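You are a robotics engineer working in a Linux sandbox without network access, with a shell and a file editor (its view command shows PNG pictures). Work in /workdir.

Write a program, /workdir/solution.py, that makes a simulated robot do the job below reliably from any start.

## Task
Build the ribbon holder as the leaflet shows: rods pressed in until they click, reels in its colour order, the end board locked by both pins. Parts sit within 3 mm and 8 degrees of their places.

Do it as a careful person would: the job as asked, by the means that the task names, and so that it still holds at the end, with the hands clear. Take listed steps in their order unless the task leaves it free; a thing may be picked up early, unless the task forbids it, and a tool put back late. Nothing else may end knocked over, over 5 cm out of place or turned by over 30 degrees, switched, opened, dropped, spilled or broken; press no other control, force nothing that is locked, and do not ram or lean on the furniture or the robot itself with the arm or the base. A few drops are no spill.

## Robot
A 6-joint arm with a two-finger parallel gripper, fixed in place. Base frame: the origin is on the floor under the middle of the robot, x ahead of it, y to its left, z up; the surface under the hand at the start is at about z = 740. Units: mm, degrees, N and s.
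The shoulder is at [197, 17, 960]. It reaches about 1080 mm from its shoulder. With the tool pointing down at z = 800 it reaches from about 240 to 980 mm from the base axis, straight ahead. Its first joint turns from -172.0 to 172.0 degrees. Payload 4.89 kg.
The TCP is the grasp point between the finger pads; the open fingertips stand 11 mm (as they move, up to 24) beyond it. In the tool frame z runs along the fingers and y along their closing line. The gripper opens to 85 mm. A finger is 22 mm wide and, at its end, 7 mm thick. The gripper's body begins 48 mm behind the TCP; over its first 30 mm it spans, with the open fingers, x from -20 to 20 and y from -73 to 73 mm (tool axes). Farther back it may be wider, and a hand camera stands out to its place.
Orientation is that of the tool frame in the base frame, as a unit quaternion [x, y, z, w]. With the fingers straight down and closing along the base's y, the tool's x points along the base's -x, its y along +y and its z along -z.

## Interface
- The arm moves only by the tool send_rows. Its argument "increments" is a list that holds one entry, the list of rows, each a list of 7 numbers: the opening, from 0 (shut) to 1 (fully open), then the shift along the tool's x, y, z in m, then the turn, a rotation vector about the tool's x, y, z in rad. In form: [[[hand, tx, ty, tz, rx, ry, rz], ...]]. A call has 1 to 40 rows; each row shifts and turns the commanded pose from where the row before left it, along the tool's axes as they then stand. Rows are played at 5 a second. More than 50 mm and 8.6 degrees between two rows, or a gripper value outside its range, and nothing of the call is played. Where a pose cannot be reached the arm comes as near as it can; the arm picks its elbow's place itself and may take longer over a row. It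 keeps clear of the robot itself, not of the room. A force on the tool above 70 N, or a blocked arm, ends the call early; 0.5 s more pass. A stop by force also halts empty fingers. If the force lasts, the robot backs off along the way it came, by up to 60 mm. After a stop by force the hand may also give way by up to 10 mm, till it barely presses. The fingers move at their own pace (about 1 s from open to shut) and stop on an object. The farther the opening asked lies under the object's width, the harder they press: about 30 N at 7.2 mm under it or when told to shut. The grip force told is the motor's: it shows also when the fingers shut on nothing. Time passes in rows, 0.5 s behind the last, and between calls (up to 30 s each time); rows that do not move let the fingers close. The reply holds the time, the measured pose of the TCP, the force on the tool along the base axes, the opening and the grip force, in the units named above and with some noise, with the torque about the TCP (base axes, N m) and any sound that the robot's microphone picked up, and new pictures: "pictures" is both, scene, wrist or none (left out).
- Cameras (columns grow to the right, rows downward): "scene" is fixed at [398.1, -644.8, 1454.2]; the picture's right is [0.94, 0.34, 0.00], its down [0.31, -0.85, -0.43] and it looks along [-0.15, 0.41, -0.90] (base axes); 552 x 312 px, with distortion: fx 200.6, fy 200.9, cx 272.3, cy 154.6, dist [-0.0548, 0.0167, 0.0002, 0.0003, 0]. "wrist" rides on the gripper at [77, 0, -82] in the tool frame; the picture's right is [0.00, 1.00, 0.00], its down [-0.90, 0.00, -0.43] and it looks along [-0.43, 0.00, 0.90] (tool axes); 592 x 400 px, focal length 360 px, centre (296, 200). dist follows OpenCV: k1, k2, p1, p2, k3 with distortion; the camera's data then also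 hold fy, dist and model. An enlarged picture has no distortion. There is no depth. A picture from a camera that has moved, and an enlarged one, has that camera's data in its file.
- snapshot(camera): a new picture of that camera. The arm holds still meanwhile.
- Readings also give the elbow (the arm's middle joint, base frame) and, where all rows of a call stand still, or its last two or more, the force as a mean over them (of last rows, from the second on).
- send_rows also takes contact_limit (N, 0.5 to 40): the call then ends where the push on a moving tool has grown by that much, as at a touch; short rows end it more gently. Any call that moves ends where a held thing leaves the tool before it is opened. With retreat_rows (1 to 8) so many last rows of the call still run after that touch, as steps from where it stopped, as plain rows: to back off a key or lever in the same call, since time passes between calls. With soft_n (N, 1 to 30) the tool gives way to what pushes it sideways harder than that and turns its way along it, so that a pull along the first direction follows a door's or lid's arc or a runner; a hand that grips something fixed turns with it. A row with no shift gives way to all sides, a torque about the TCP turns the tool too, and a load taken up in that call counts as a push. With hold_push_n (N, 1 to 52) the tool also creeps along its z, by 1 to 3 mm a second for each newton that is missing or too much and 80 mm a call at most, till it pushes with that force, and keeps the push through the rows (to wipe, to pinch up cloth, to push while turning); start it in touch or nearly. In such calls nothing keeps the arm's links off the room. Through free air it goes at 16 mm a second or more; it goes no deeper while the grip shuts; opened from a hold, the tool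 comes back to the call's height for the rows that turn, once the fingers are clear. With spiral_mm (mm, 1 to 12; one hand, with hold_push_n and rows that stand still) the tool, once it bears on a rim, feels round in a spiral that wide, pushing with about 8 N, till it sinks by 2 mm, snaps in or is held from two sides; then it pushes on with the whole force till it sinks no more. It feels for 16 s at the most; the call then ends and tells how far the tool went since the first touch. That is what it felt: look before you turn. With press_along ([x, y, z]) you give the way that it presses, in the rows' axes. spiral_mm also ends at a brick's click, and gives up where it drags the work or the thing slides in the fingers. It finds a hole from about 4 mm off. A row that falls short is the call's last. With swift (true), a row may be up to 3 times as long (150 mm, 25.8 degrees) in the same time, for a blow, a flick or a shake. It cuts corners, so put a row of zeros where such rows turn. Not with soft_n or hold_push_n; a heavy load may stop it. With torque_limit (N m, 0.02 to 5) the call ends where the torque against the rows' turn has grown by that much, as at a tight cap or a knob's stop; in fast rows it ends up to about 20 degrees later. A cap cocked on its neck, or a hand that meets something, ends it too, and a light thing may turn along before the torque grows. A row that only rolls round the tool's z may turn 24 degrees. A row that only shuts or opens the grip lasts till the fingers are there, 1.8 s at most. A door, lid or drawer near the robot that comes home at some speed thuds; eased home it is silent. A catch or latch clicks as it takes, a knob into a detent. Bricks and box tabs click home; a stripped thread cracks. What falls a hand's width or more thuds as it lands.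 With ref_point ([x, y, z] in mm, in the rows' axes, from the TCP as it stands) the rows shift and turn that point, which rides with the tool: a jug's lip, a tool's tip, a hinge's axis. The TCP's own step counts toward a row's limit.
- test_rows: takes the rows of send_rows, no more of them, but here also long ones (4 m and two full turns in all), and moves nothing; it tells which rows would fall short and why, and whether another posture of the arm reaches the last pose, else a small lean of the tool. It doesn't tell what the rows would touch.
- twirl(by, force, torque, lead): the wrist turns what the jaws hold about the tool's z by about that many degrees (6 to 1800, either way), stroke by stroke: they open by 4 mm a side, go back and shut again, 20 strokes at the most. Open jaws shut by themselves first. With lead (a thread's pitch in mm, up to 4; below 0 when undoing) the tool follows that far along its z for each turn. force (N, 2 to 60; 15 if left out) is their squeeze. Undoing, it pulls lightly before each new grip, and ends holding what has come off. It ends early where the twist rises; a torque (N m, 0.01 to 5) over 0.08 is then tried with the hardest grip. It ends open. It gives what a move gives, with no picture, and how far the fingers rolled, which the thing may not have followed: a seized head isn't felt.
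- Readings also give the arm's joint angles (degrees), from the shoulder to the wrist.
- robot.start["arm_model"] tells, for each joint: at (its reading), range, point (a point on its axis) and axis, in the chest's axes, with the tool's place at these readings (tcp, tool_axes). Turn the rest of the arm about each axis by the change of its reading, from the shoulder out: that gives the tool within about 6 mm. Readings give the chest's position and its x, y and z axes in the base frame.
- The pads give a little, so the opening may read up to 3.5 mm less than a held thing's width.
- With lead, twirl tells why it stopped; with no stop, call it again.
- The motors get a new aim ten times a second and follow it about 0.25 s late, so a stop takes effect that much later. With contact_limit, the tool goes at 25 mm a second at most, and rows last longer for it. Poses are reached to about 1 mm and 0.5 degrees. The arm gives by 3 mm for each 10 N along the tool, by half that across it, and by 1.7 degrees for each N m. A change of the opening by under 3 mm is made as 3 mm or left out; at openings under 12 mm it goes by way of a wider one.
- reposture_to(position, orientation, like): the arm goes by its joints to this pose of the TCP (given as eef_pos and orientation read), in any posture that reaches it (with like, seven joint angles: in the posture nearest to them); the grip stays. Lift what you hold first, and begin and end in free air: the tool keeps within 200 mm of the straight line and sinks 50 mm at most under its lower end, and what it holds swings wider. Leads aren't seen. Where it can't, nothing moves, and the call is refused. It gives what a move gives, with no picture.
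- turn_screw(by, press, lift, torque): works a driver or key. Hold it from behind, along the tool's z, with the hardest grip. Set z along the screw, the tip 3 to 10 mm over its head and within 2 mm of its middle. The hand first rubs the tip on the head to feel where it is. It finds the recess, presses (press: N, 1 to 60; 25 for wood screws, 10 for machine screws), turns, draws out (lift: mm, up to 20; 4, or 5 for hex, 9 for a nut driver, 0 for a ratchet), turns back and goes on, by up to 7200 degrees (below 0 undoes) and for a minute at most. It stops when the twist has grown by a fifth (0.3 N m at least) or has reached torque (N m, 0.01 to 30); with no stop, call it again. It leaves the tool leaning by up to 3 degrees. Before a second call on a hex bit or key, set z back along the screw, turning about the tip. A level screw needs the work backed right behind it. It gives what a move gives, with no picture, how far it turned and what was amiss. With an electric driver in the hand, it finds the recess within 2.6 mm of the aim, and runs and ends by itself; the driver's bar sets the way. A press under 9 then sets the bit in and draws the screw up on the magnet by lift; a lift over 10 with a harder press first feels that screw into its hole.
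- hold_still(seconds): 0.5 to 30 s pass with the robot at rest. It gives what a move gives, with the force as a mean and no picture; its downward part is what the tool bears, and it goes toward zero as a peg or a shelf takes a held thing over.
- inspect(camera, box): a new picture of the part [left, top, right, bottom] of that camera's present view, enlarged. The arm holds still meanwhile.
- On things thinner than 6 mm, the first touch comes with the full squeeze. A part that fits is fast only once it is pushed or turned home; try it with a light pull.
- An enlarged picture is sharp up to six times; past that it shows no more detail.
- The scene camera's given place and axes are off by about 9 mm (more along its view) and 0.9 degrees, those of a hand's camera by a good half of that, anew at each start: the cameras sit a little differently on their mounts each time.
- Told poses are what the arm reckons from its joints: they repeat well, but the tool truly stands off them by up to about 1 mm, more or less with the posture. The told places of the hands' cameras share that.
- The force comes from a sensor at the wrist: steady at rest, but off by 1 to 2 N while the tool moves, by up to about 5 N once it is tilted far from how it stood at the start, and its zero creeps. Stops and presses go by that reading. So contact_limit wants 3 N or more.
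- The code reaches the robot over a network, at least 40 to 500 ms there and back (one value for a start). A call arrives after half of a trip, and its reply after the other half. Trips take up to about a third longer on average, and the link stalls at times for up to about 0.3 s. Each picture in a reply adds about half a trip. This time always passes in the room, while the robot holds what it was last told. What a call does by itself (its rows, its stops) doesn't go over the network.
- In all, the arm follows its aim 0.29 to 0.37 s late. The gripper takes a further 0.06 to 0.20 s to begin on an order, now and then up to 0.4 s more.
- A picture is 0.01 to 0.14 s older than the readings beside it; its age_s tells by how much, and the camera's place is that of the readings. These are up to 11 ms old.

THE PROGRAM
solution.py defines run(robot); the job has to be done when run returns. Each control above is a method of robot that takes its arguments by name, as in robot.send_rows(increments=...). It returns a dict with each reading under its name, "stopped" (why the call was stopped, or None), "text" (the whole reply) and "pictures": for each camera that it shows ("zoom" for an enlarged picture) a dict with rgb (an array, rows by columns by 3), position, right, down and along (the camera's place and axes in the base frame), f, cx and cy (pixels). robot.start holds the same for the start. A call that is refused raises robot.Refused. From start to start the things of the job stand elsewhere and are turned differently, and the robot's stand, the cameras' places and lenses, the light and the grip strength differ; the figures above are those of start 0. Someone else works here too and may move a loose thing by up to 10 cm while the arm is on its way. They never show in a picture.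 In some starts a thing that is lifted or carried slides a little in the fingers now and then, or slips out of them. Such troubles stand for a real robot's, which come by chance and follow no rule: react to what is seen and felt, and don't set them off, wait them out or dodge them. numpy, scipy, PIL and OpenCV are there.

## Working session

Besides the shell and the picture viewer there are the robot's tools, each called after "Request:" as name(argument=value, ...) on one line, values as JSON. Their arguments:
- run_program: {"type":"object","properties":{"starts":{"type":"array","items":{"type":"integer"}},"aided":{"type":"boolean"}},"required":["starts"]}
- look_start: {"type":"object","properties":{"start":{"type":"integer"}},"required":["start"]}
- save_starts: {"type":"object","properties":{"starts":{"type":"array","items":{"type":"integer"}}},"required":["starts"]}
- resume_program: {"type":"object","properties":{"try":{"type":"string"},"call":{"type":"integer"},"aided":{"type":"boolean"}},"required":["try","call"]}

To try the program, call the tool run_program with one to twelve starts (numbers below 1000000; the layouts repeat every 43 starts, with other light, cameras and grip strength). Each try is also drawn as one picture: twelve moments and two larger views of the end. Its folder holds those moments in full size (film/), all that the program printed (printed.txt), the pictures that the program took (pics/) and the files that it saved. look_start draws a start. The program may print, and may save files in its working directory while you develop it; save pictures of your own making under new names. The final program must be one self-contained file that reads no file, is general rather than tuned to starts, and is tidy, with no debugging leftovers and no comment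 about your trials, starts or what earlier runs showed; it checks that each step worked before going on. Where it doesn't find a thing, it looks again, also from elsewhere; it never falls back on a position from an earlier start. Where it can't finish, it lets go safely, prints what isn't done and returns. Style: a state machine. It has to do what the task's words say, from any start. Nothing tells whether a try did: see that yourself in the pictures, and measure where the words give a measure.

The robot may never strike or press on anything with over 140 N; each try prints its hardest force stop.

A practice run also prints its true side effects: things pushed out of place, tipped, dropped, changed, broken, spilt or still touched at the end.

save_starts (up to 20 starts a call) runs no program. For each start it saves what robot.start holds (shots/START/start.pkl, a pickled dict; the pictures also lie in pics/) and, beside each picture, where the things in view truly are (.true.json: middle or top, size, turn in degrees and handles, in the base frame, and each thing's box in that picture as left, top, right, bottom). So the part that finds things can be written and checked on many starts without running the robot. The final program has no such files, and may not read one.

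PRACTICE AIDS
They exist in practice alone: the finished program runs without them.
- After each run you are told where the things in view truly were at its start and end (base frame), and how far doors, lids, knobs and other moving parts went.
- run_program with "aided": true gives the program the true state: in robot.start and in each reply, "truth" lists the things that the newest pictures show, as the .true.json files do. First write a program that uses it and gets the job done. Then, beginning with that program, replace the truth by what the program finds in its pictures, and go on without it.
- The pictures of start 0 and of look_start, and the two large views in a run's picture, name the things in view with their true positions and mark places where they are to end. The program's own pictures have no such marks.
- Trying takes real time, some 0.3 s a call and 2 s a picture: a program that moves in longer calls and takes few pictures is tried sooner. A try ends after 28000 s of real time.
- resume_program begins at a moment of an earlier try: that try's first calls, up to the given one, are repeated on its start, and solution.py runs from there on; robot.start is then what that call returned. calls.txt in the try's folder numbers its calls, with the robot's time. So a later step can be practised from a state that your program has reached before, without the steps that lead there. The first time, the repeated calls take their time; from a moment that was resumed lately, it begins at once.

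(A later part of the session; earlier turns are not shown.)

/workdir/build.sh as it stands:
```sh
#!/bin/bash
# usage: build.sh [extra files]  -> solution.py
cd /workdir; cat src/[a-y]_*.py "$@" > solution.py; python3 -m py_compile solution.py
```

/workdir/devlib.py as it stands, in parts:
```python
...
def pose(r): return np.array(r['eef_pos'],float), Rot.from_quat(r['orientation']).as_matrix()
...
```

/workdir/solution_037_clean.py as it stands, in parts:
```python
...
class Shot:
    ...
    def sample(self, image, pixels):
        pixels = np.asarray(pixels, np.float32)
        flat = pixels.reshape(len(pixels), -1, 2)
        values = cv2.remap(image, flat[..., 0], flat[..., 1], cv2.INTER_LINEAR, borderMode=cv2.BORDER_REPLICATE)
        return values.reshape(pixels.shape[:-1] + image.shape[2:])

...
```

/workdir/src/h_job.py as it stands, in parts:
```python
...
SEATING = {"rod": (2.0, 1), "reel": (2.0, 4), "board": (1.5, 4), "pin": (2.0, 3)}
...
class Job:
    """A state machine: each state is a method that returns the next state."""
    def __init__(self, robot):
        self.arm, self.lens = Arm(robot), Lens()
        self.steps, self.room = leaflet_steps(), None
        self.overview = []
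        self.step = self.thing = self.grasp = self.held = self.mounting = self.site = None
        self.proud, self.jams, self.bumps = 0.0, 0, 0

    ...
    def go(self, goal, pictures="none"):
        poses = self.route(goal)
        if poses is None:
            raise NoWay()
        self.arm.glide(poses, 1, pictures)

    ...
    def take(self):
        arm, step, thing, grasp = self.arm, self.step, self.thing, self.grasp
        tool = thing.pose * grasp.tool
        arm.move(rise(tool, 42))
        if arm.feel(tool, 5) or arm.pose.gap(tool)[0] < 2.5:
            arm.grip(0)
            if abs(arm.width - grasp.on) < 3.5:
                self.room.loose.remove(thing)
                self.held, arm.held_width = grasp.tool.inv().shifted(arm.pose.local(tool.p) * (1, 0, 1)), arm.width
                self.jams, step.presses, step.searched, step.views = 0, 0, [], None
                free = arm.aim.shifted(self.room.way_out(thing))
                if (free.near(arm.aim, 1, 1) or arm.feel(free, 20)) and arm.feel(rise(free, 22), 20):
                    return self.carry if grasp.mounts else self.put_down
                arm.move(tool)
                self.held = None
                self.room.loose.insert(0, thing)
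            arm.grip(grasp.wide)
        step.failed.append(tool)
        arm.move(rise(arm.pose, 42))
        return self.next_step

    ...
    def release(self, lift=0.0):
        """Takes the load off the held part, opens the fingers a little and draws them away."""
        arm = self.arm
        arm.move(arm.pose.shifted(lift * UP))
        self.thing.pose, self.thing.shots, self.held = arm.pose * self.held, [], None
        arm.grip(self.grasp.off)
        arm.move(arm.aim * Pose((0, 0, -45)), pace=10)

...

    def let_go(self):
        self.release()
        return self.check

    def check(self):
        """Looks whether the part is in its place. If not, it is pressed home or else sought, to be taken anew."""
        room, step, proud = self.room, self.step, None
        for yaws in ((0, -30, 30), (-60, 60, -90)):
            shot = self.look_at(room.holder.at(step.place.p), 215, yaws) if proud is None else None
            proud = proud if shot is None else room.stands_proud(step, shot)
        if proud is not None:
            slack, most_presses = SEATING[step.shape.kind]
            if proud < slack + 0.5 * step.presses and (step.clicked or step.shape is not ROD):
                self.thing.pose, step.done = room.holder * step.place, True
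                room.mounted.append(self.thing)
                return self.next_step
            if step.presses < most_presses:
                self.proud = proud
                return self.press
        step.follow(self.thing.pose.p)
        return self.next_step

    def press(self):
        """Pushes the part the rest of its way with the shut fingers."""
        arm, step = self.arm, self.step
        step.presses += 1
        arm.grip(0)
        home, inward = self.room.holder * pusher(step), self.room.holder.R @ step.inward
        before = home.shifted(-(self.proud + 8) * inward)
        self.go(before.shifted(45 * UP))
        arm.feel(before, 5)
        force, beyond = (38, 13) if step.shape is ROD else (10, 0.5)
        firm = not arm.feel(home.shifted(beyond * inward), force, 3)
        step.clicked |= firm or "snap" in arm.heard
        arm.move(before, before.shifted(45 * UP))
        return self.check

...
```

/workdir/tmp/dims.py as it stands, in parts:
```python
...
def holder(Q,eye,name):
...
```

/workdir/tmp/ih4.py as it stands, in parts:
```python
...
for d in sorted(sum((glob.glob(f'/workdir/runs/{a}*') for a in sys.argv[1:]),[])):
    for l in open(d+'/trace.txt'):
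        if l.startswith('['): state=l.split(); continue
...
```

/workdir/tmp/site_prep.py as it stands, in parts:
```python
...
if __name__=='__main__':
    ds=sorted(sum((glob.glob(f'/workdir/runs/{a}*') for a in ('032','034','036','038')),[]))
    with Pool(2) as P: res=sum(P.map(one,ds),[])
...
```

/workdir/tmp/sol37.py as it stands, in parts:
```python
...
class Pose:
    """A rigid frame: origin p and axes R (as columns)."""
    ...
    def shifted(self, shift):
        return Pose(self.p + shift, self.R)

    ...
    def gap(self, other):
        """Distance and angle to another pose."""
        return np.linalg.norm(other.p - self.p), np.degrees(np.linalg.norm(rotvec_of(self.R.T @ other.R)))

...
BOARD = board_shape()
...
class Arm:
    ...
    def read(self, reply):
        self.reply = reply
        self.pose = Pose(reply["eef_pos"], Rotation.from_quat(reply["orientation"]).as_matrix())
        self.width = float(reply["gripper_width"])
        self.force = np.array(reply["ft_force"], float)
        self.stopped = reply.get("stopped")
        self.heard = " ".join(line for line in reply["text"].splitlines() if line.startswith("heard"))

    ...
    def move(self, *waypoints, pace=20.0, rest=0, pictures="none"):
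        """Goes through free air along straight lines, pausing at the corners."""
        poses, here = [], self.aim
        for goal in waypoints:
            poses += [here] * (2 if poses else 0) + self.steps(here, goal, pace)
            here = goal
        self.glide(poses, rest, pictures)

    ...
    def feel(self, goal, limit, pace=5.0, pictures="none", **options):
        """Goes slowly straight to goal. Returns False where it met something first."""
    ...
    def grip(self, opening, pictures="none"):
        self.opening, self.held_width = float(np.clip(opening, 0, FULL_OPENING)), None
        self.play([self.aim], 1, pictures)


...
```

```bash
cd /workdir && python3 - <<'E'
import re,glob
r=[]
for d in sorted(sum((glob.glob(f'/workdir/runs/{a}*') for a in ('032','034','035','036','038')),[])):
    for l in open(d+'/trace.txt'):
        if l.startswith('['): state=l.split(); continue
        if 'proud' in l and state[-1]=='board' and 'None' not in l: r.append(float(l.split()[1]))
print(sorted(r))
p='src/h_job.py'; s=open(p).read()
def rep(a,b):
    global s
    assert s.count(a)==1,a
    s=s.replace(a,b)
rep("self.held = self.mounting = self.site = None\n","self.held = self.mounting = self.site = self.left_at = None\n")
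rep("                self.jams, step.presses, step.searched, step.views = 0, 0, [], None\n","                self.jams, self.left_at, step.presses, step.searched, step.views = 0, None, 0, [], None\n")
rep("""    def let_go(self):
        self.release()
""","""    def let_go(self):
        self.left_at = self.arm.pose
        self.release()
""")
rep("""If not, it is pressed home or else sought, to be taken anew.\"\"\"""","""If not, it is shifted there or else sought, to be taken anew.\"\"\"""")
rep("""            slack, most_presses = SEATING[step.shape.kind]
""","""            self.proud, (slack, most_presses) = proud, SEATING[step.shape.kind]
            if step.shape is BOARD and proud < -2.2 and self.left_at and not step.presses:
                return self.draw_back
""")
rep("""                self.proud = proud
                return self.press""","""                return self.press""")
rep("""    def press(self):
""","""    def draw_back(self):
        \"\"\"Takes the board again where it was let go, too far in, and draws it out to its place.\"\"\"
        arm, tool, self.left_at = self.arm, self.left_at, None
        away = Pose((0, 0, -45))
        self.go(tool * away)
        if arm.feel(tool, 5) or arm.pose.gap(tool)[0] < 2.5:
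            arm.grip(0)
            arm.feel(tool.shifted(-(self.proud + 0.5) * self.room.holder.R[:, 0]), 10, 1)
            arm.grip(self.grasp.off)
        arm.move(arm.aim * away, pace=10)
        return self.check

    def press(self):
""")
open(p,'w').write(s)
E
cat tmp/short.py; cat > tmp/deep.py <<'E'

_slide_on = Job.slide_on
def _deep(self, height, limit):
    if self.step.shape is BOARD:
        self.site = self.site.shifted(-3.6 * self.site.R[:, 0])
    return _slide_on(self, height, limit)
Job.slide_on = _deep
E
./build.sh tmp/tail.py tmp/deep.py; awk 'length>125' src/*.py
```

```text
[-2.3, -1.9, -1.2, -1.1, -1.0, -0.9, -0.8, -0.8, -0.7, -0.7, -0.7, -0.6, -0.6, -0.6, -0.6, -0.6, -0.5, -0.4, -0.4, -0.4, -0.3, -0.3, -0.3, -0.3, -0.3, -0.2, -0.1, -0.1, -0.1, -0.0, -0.0, -0.0, -0.0, 0.2, 0.3, 0.3, 0.4, 0.4, 0.4, 0.4, 0.5, 0.5, 1.1]


# ---- development only: lets parts go short of their place
_rng = np.random.default_rng()
_tool_at = Job.tool_at
_short = {}; _first = {}
def tool_at(self, shift):
    shift = np.array(shift, float); k = self.step.shape.kind
    if self.step.name not in _short:
        _short[self.step.name] = {'rod': _rng.uniform(2, 6), 'reel': _rng.uniform(2, 12), 'board': _rng.uniform(2, 9), 'pin': _rng.uniform(3, 7)}[k] * (_rng.random() < 0.7)
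        say('   NOTE short', self.step.name, round(_short[self.step.name], 1))
    s = _short[self.step.name]
    if s and self.step.tries == _first.setdefault(self.step.name, self.step.tries):
        if k == 'pin': shift[2] = max(shift[2], s)
        else: shift[0] = max(shift[0], s)
    return _tool_at(self, shift)
Job.tool_at = tool_at
Job.back_off = lambda self: self.let_go
```

Request:
run_program(starts=[770173,139,157,137,180], aided=true)

```text
start 770173: the program ran to its end; ended at 581 s after 314 calls; force stops 0; side effects: none; picture: runs/040_start770173/film.png
truly, at the start (base frame, mm): locking pin middle [241.0, -489.0, 761.0], turned -150.0 degrees; locking pin middle [248.0, -654.0, 761.0], turned -146.0 degrees; end board middle [-2.0, -504.0, 791.0], turned 178.0 degrees; red ribbon reel middle [672.0, -581.0, 776.0], turned 63.0 degrees; yellow ribbon reel middle [605.0, -464.0, 776.0], turned 63.0 degrees; green ribbon reel middle [729.0, -601.0, 776.0], turned 63.0 degrees; blue ribbon reel middle [673.0, -488.0, 776.0], turned 63.0 degrees; purple ribbon reel middle [557.0, -541.0, 776.0], turned 63.0 degrees; orange ribbon reel middle [741.0, -512.0, 776.0], turned 63.0 degrees; pink ribbon reel middle [616.0, -562.0, 776.0], turned 63.0 degrees; holder rod middle [98.0, -453.0, 771.0], turned -4.0 degrees; holder rod middle [96.0, -505.0, 771.0], turned -4.0 degrees; rod rest middle [70.0, -506.0, 755.0], turned 178.0 degrees
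truly, at the end (base frame, mm): locking pin middle [322.0, -637.0, 764.0], turned -150.0 degrees; locking pin middle [322.0, -513.0, 764.0], turned -146.0 degrees; end board middle [338.0, -576.0, 790.0], turned -180.0 degrees; red ribbon reel middle [436.0, -537.0, 791.0], turned -88.0 degrees; yellow ribbon reel middle [411.0, -537.0, 791.0], turned -88.0 degrees; green ribbon reel middle [386.0, -537.0, 791.0], turned -88.0 degrees; blue ribbon reel middle [361.0, -537.0, 791.0], turned -89.0 degrees; purple ribbon reel middle [432.0, -613.0, 791.0], turned -84.0 degrees; orange ribbon reel middle [399.0, -613.0, 791.0], turned 90.0 degrees; pink ribbon reel middle [365.0, -613.0, 791.0], turned -86.0 degrees; holder rod middle [393.0, -537.0, 792.0], turned -88.0 degrees; holder rod middle [393.0, -613.0, 792.0], turned -85.0 degrees; rod rest middle [69.0, -507.0, 755.0], turned 178.0 degrees; ribbon holder leaflet middle [289.0, -874.0, 873.0], turned 179.0 degrees; reel cradle middle [658.0, -530.0, 748.0], turned 160.0 degrees
The ribbon holder is built.

start 139: the program ran to its end; ended at 498 s after 277 calls; force stops 0; side effects: none; picture: runs/040_start139/film.png
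truly, at the start (base frame, mm): locking pin middle [552.0, -642.0, 761.0], turned -5.0 degrees; locking pin middle [287.0, -535.0, 766.0], turned -149.0 degrees; end board middle [185.0, -529.0, 791.0], turned -149.0 degrees; red ribbon reel middle [839.0, -477.0, 776.0], turned 82.0 degrees; yellow ribbon reel middle [738.0, -389.0, 776.0], turned 82.0 degrees; green ribbon reel middle [899.0, -478.0, 776.0], turned 82.0 degrees; blue ribbon reel middle [810.0, -389.0, 776.0], turned 82.0 degrees; purple ribbon reel middle [717.0, -476.0, 776.0], turned 82.0 degrees; orange ribbon reel middle [882.0, -390.0, 776.0], turned 82.0 degrees; pink ribbon reel middle [780.0, -477.0, 776.0], turned 82.0 degrees; holder rod middle [242.0, -432.0, 771.0], turned 30.0 degrees; holder rod middle [269.0, -477.0, 771.0], turned 30.0 degrees
truly, at the end (base frame, mm): locking pin middle [522.0, -463.0, 764.0], turned -50.0 degrees; locking pin middle [522.0, -587.0, 764.0], turned -149.0 degrees; end board middle [539.0, -526.0, 790.0], turned 180.0 degrees; red ribbon reel middle [636.0, -487.0, 791.0], turned -87.0 degrees; yellow ribbon reel middle [610.0, -487.0, 791.0], turned -85.0 degrees; green ribbon reel middle [585.0, -487.0, 791.0], turned -89.0 degrees; blue ribbon reel middle [560.0, -487.0, 791.0], turned -89.0 degrees; purple ribbon reel middle [632.0, -563.0, 791.0], turned 76.0 degrees; orange ribbon reel middle [598.0, -563.0, 791.0], turned 79.0 degrees; pink ribbon reel middle [564.0, -563.0, 791.0], turned 77.0 degrees; holder rod middle [593.0, -487.0, 792.0], turned -86.0 degrees; holder rod middle [593.0, -563.0, 792.0], turned 72.0 degrees; rod rest middle [247.0, -492.0, 755.0], turned -149.0 degrees; reel cradle middle [809.0, -433.0, 748.0],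 turned 180.0 degrees; ribbon holder leaflet middle [601.0, -849.0, 873.0], turned -178.0 degrees
The ribbon holder is built.

start 157: the program ran to its end; ended at 450 s after 263 calls; force stops 0; side effects: none; picture: runs/040_start157/film.png
truly, at the start (base frame, mm): locking pin middle [458.0, 410.0, 761.0], turned 66.0 degrees; locking pin middle [500.0, 215.0, 766.0], turned -95.0 degrees; end board middle [436.0, 136.0, 791.0], turned -95.0 degrees; red ribbon reel middle [506.0, 841.0, 776.0], turned 160.0 degrees; yellow ribbon reel middle [398.0, 760.0, 776.0], turned 160.0 degrees; green ribbon reel middle [518.0, 900.0, 776.0], turned 160.0 degrees; blue ribbon reel middle [414.0, 830.0, 776.0], turned 160.0 degrees; purple ribbon reel middle [480.0, 722.0, 776.0], turned 160.0 degrees; orange ribbon reel middle [429.0, 901.0, 776.0], turned 160.0 degrees; pink ribbon reel middle [493.0, 783.0, 776.0], turned 160.0 degrees; holder rod middle [390.0, 239.0, 771.0], turned 84.0 degrees; holder rod middle [442.0, 234.0, 771.0], turned 84.0 degrees; rod rest middle [442.0, 208.0, 755.0], turned -95.0 degrees
truly, at the end (base frame, mm): locking pin middle [487.0, 472.0, 764.0], turned 67.0 degrees; locking pin middle [363.0, 472.0, 764.0], turned -94.0 degrees; end board middle [424.0, 488.0, 790.0], turned 90.0 degrees; red ribbon reel middle [387.0, 586.0, 791.0], turned 0.0 degrees; yellow ribbon reel middle [387.0, 561.0, 791.0], turned 0.0 degrees; green ribbon reel middle [387.0, 535.0, 791.0], turned 17.0 degrees; blue ribbon reel middle [387.0, 510.0, 791.0], turned 8.0 degrees; purple ribbon reel middle [463.0, 582.0, 791.0], turned 124.0 degrees; orange ribbon reel middle [463.0, 548.0, 791.0], turned 180.0 degrees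; pink ribbon reel middle [463.0, 515.0, 791.0], turned 135.0 degrees; holder rod middle [387.0, 543.0, 792.0], turned 15.0 degrees; holder rod middle [463.0, 543.0, 792.0], turned 71.0 degrees; rod rest middle [442.0, 208.0, 755.0], turned -95.0 degrees; ribbon holder leaflet middle [742.0, 450.0, 873.0], turned -83.0 degrees; reel cradle middle [456.0, 821.0, 748.0], turned -102.0 degrees
The ribbon holder is built.

start 137: the program ran to its end; ended at 472 s after 287 calls; force stops 0; side effects: none; picture: runs/040_start137/film.png
truly, at the start (base frame, mm): locking pin middle [550.0, -357.0, 766.0], turned -147.0 degrees; locking pin middle [509.0, -384.0, 766.0], turned -147.0 degrees; end board middle [407.0, -382.0, 791.0], turned -147.0 degrees; red ribbon reel middle [766.0, 86.0, 776.0], turned 118.0 degrees; yellow ribbon reel middle [632.0, 98.0, 776.0], turned 118.0 degrees; green ribbon reel middle [815.0, 122.0, 776.0], turned 118.0 degrees; blue ribbon reel middle [690.0, 140.0, 776.0], turned 118.0 degrees; purple ribbon reel middle [667.0, 15.0, 776.0], turned 118.0 degrees; orange ribbon reel middle [748.0, 182.0, 776.0], turned 118.0 degrees; pink ribbon reel middle [718.0, 52.0, 776.0], turned 118.0 degrees; holder rod middle [459.0, -283.0, 771.0], turned 32.0 degrees; holder rod middle [488.0, -326.0, 771.0], turned 32.0 degrees; rod rest middle [467.0, -343.0, 755.0], turned -147.0 degrees; pom-pom packet middle [134.0, -495.0, 749.0], turned -57.0 degrees
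truly, at the end (base frame, mm): locking pin middle [520.0, -135.0, 764.0], turned -146.0 degrees; locking pin middle [607.0, -223.0, 764.0], turned -170.0 degrees; end board middle [574.0, -168.0, 790.0], turned -135.0 degrees; red ribbon reel middle [617.0, -71.0, 791.0], turned -10.0 degrees; yellow ribbon reel middle [599.0, -90.0, 791.0], turned 135.0 degrees; green ribbon reel middle [581.0, -107.0, 791.0], turned -44.0 degrees; blue ribbon reel middle [563.0, -125.0, 791.0], turned -44.0 degrees; purple ribbon reel middle [668.0, -128.0, 791.0], turned 134.0 degrees; orange ribbon reel middle [644.0, -152.0, 791.0], turned 135.0 degrees; pink ribbon reel middle [621.0, -176.0, 791.0], turned 134.0 degrees; holder rod middle [587.0, -102.0, 792.0], turned -16.0 degrees; holder rod middle [641.0, -155.0, 792.0], turned -31.0 degrees; rod rest middle [467.0, -343.0, 755.0], turned -147.0 degrees; reel cradle middle [716.0, 104.0, 748.0], turned -144.0 degrees; ribbon holder leaflet middle [832.0, -339.0, 873.0], turned -129.0 degrees
The ribbon holder is built.

start 180: the program ran to its end; ended at 565 s after 318 calls; force stops 0; side effects: none; picture: runs/040_start180/film.png
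truly, at the start (base frame, mm): locking pin middle [550.0, -357.0, 766.0], turned -147.0 degrees; locking pin middle [509.0, -384.0, 766.0], turned -147.0 degrees; end board middle [407.0, -382.0, 791.0], turned -147.0 degrees; red ribbon reel middle [766.0, 86.0, 776.0], turned 118.0 degrees; yellow ribbon reel middle [632.0, 98.0, 776.0], turned 118.0 degrees; green ribbon reel middle [815.0, 122.0, 776.0], turned 118.0 degrees; blue ribbon reel middle [690.0, 140.0, 776.0], turned 118.0 degrees; purple ribbon reel middle [667.0, 15.0, 776.0], turned 118.0 degrees; orange ribbon reel middle [748.0, 182.0, 776.0], turned 118.0 degrees; pink ribbon reel middle [718.0, 52.0, 776.0], turned 118.0 degrees; holder rod middle [459.0, -283.0, 771.0], turned 32.0 degrees; holder rod middle [488.0, -326.0, 771.0], turned 32.0 degrees; reel cradle middle [716.0, 104.0, 748.0], turned -144.0 degrees
truly, at the end (base frame, mm): locking pin middle [520.0, -135.0, 764.0], turned -147.0 degrees; locking pin middle [607.0, -223.0, 764.0], turned -147.0 degrees; end board middle [576.0, -167.0, 790.0], turned -135.0 degrees; red ribbon reel middle [617.0, -71.0, 791.0], turned 129.0 degrees; yellow ribbon reel middle [599.0, -89.0, 791.0], turned -45.0 degrees; green ribbon reel middle [581.0, -107.0, 791.0], turned -44.0 degrees; blue ribbon reel middle [563.0, -125.0, 791.0], turned 135.0 degrees; purple ribbon reel middle [668.0, -128.0, 791.0], turned 120.0 degrees; orange ribbon reel middle [644.0, -152.0, 791.0], turned 133.0 degrees; pink ribbon reel middle [621.0, -176.0, 791.0], turned -44.0 degrees; holder rod middle [587.0, -102.0, 792.0], turned 130.0 degrees; holder rod middle [641.0, -155.0, 792.0], turned -44.0 degrees; rod rest middle [467.0, -343.0, 755.0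], turned -147.0 degrees; reel cradle middle [716.0, 104.0, 748.0], turned -144.0 degrees; ribbon holder leaflet middle [832.0, -339.0, 873.0], turned -129.0 degrees
The ribbon holder is built.
```

```bash
cd /workdir && python3 odd.py 040 | cut -c1-220 | head -60; for d in runs/040*; do echo $d; grep -A400 "check end board" $d/trace.txt | grep -E "proud|draw_back|back_off|fit_pin|rows .* lim 8" | cut -c1-110; done; grep -h discover runs/040_start770173/trace.txt | cut -c1-90
```

```text
== 040_start137 cpu 22.19806 [472s c287] report 
   [227s c147] take yellow reel | EXC Slipped stopped in row 6: the held thing left the tool; the commanded pose is now the measured one
   [234s c151] after_slip yellow reel
   [239s c153] search yellow reel
   [239s c153] search yellow reel | discover reel yellow (array([ -58.4, -152.8,   24. ]), 3, array([30.6, -4.6, 48.2])) true-est [0.5 0.2 1.7] tilt 147
== 040_start139 cpu 19.50489 [498s c277] report 
== 040_start157 cpu 18.91075 [450s c263] report 
== 040_start180 cpu 25.85726 [565s c318] report 
   [107s c72] carry purple reel | measure 0.21 shift [0. 0. 0.] turn [0. 0. 0.] holder [ 0. -0.  0.] w 53.4 true-est [  8.1  -3.6 -16.9] tilt 138
   [111s c74] put_down purple reel
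   [111s c74] put_down purple reel | measure 0.14 shift [0. 0. 0.] turn [0. 0. 0.] holder [ 0. -0.  0.] w 53.4 true-est [  8.5   0.1 -16.7] tilt 133
   [127s c83] locate purple reel | confirm False reel [-260.1  130.    27. ] moved [0. 0.] axis [57.3  0.   0.2] true-est [ 32.1  -1.  -10.7] tilt 180
   [129s c85] search purple reel
   [129s c85] search purple reel | discover reel purple (array([-228.3,  129.6,   14.8]), 3, array([-0.1, -0.1, 57.3])) true-est [ 0.3 -0.6  1.5] tilt 180
   [339s c197] carry green reel | measure 0.61 shift [-0.1 -0.1  0.5] turn [-0.  -3.1 -0.2] holder [-1.   0.2  0.2] w 53.0 true-est [ 0.3 -0.1  0.1] tilt 94
   [372s c217] carry blue reel | EXC Slipped stopped in row 20: the held thing left the tool; the commanded pose is now the measured one
   [377s c219] after_slip blue reel
   [382s c221] search blue reel
   [382s c221] search blue reel | discover reel blue (array([204.4, -45.3,  20.2]), 3, array([ -5. , -17.4,  54.4])) true-est [-0.4 -0.3  0.8] tilt 162
== 040_start770173 cpu 24.89968 [581s c314] report 
   [21s c14] survey  | discover reel pink None
   [158s c83] approach orange reel | confirm True reel [-292.   -63.6   33.1] moved [0.2 0.3] axis [ 54.  -19.1   0.6] true-est [-0.4 -2.7  0.1] tilt 90
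   [197s c102] search pink reel
   [197s c102] search pink reel | discover reel pink (array([-168. ,  -14.3,   34.6]), 3, array([ 54.3, -18.4,   0.4])) true-est [ 0.4 -1.5 -0.6] tilt 90
   [256s c130] approach red reel | confirm True reel [-223.2    5.6   33.6] moved [0.1 0.5] axis [ 54.2 -18.7   0.7] true-est [-0.5 -2.6  0. ] tilt 90
runs/040_start137
     proud -3.4 true-est [-3.6 -0.1  0.6] tilt 0
[382s c239] draw_back end board
     proud -0.1 true-est [ 0.7 -0.1  0.6] tilt 0
[419s c261] fit_pin far pin
     rows 16 lim 8 tcp [136.7  61.9  46.4] off [0.2 0.3 0.9] F [ 0.8 -0.4  0.6] w 17.6 stopped in row 14: the 
     proud -1.2 true-est [0.7 0.1 0. ] tilt 0
[454s c280] fit_pin near pin
     rows 16 lim 8 tcp [137.4 -62.2  47.8] off [ 0.2 -0.3  1.5] F [-0.2 -0.9  0.8] w 17.6 stopped in row 14: t
     proud -1.3 true-est [-0.2  0.3  0.1] tilt 0
runs/040_start139
     proud -3.9 true-est [-3.9 -0.3  1.1] tilt 0
[402s c229] draw_back end board
     proud -1.3 true-est [-1.9  0.7  1.1] tilt 0
[442s c251] fit_pin far pin
     rows 15 lim 8 tcp [137.4  61.4  47.3] off [ 0.2 -0.1  1.8] F [-2.   0.5  2. ] w 17.6 stopped in row 14: t
     proud -0.5 true-est [-0.4 -0.3  0.6] tilt 0
[481s c270] fit_pin near pin
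     rows 15 lim 8 tcp [137.8 -62.7  45.9] off [-0.1 -0.2  1.6] F [-2.6 -0.   1.8] w 17.6 stopped in row 14: t
     proud -1.2 true-est [-0.3 -0.3  0.8] tilt 0
runs/040_start157
     proud -3.4 true-est [-4.1 -0.6  1.5] tilt 0
[359s c216] draw_back end board
     proud -1.3 true-est [-1.1 -1.6  1.6] tilt 0
[397s c238] fit_pin far pin
     rows 16 lim 8 tcp [137.2  61.6  46.3] off [0.1 0.1 0.9] F [ 0.3 -0.6  0.8] w 17.7 stopped in row 15: the 
     proud -1.5 true-est [-0.4 -0.8  0.9] tilt 0
[433s c256] fit_pin near pin
     rows 15 lim 8 tcp [136.1 -62.8  47.6] off [-0.2  0.2  2.6] F [0.2 0.7 0.6] w 17.7 stopped in row 13: the 
     proud -0.2 true-est [-0.9 -0.8  1.3] tilt 0
runs/040_start180
     proud -4.1 true-est [-3.7 -0.3  0.6] tilt 0
[470s c270] draw_back end board
     proud -1.7 true-est [-1.5  0.4  0.6] tilt 0
[510s c292] fit_pin far pin
     rows 16 lim 8 tcp [137.4  61.9  48.4] off [0.3 0.  0.9] F [-0.1 -0.1  0.4] w 17.6 stopped in row 15: the 
     proud -1.4 true-est [ 0.6 -0.1  0.2] tilt 0
[547s c311] fit_pin near pin
     rows 16 lim 8 tcp [137.9 -62.2  47.1] off [ 0.6 -0.   0.8] F [-0.6 -0.4  0.8] w 17.6 stopped in row 15: t
     proud -1.0 true-est [-0.1  0.2  0.3] tilt 0
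runs/040_start770173
     proud -5.1 true-est [-5.2 -0.7  0. ] tilt 0
[473s c266] draw_back end board
     proud -0.7 true-est [-1.2 -0.7  0. ] tilt 0
[519s c288] fit_pin far pin
     rows 16 lim 8 tcp [137.8  61.7  45.5] off [ 0.9  0.3 -0.1] F [-0.2 -0.4 -0. ] w 17.7 stopped in row 16: t
     proud -1.3 true-est [-0.9 -1.6 -0.4] tilt 0
[562s c307] fit_pin near pin
     rows 16 lim 8 tcp [138.  -62.7  46.5] off [ 0.2 -0.2  0.7] F [-0.   0.2 -0.1] w 17.7 stopped in row 16: t
     proud -1.5 true-est [-0.4 -1.6 -0.2] tilt 0
     discover reel purple (array([-108.5,  -35. ,   35.2]), 3, array([ 54. , -19.1,   0.1]
     discover reel orange (array([-292.5,  -63.3,   34.4]), 2, array([ 54.2, -18.7,   0.4]
     discover reel pink None 
     discover reel red (array([-223.5,    5.4,   34.8]), 2, array([ 54. , -19.3,   0.2])) 
     discover reel yellow (array([-156.7, -111. ,   35.6]), 2, array([ 54.2, -18.6,   0.6]
     discover reel green (array([-279.9,   26.1,   34.1]), 2, array([ 53.8, -19.7,   0.1])
     discover reel blue (array([-224.6,  -87. ,   35.2]), 2, array([ 54. , -19. ,   0.3]))
     discover board white (array([452.4, -70.6,  53.1]), 1, array([57.3, -2. ,  0.2])) 
     discover pin red (array([207.8, -85.8,  21.2]), 3, array([-0.1, -0. , 57.3])) 
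     discover pin red (array([201.2,  79.9,  20.8]), 3, array([ 0.1, -0.1, 57.3])) 
     discover reel pink (array([-168. ,  -14.3,   34.6]), 3, array([ 54.3, -18.4,   0.4]))
```

```bash
cd /workdir && rm -rf src_v7 && cp -r src src_v7 && ./build.sh && python3 -m py_compile solution.py && awk 'length>125' solution.py | wc -l && grep -c -i -E "truth|pickle|development|trace" solution.py; diff solution_037_clean.py solution.py; python3 -c "
import random
random.seed(11)
L=random.sample(range(43),24)
for part in (L[:12],L[12:]): print([l+43*random.randrange(100,23000) for l in part], part)"
```

```text
0
0
1534c1534
<         self.step = self.thing = self.grasp = self.held = self.mounting = self.site = None
---
>         self.step = self.thing = self.grasp = self.held = self.mounting = self.site = self.left_at = None
1703c1703
<         room.holder = fit_edges(shots[1:], HOLDER, guess, (16, 12, 9, 6, 4, 3, 2, 2), lens=self.lens)
---
>         room.holder = fit_edges(shots, HOLDER, guess, (16, 12, 9, 6, 4, 3, 2, 2), lens=self.lens)
1832c1832
<                 self.jams, step.presses, step.searched, step.views = 0, 0, [], None
---
>                 self.jams, self.left_at, step.presses, step.searched, step.views = 0, None, 0, [], None
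1887,1888c1887,1888
<         guess = Guess(self.room.holder, (0.7, 0.7, 0.5), (0.05, 0.05, 0.15))
<         self.site = fit_edges([shot], HOLDER, guess, (4, 3, 2), others)
---
>         guess = Guess(self.room.holder, (1.2, 1.2, 0.5), (0.05, 0.05, 0.25))
>         self.site = fit_edges([shot], HOLDER, guess, (9, 7, 5, 4, 3, 2), others)
1968a1969
>         self.left_at = self.arm.pose
1973c1974
<         """Looks whether the part is in its place. If not, it is pressed home or else sought, to be taken anew."""
---
>         """Looks whether the part is in its place. If not, it is shifted there or else sought, to be taken anew."""
1979c1980,1982
<             slack, most_presses = SEATING[step.shape.kind]
---
>             self.proud, (slack, most_presses) = proud, SEATING[step.shape.kind]
>             if step.shape is BOARD and proud < -2.2 and self.left_at and not step.presses:
>                 return self.draw_back
1985d1987
<                 self.proud = proud
1988a1991,2002
> 
>     def draw_back(self):
>         """Takes the board again where it was let go, too far in, and draws it out to its place."""
>         arm, tool, self.left_at = self.arm, self.left_at, None
>         away = Pose((0, 0, -45))
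>         self.go(tool * away)
>         if arm.feel(tool, 5) or arm.pose.gap(tool)[0] < 2.5:
>             arm.grip(0)
>             arm.feel(tool.shifted(-(self.proud + 0.5) * self.room.holder.R[:, 0]), 10, 1)
>             arm.grip(self.grasp.off)
>         arm.move(arm.aim * away, pace=10)
>         return self.check
[925689, 871645, 920272, 226222, 882306, 25450, 748771, 93278, 88231, 54554, 272317, 345167] [28, 35, 29, 42, 32, 37, 12, 11, 38, 30, 41, 6]
[849178, 46664, 657990, 464015, 625022, 836977, 279522, 735750, 333509, 906502, 418770, 708501] [14, 9, 4, 2, 17, 25, 22, 20, 1, 19, 36, 33]
```

```bash
cd /workdir && ./build.sh && wc -l solution.py && python3 -m py_compile solution.py && grep -n "truth\|open(" solution.py | head; ls runs | tail -5
```

```text
2060 solution.py
040_start137
040_start139
040_start157
040_start180
040_start770173
```

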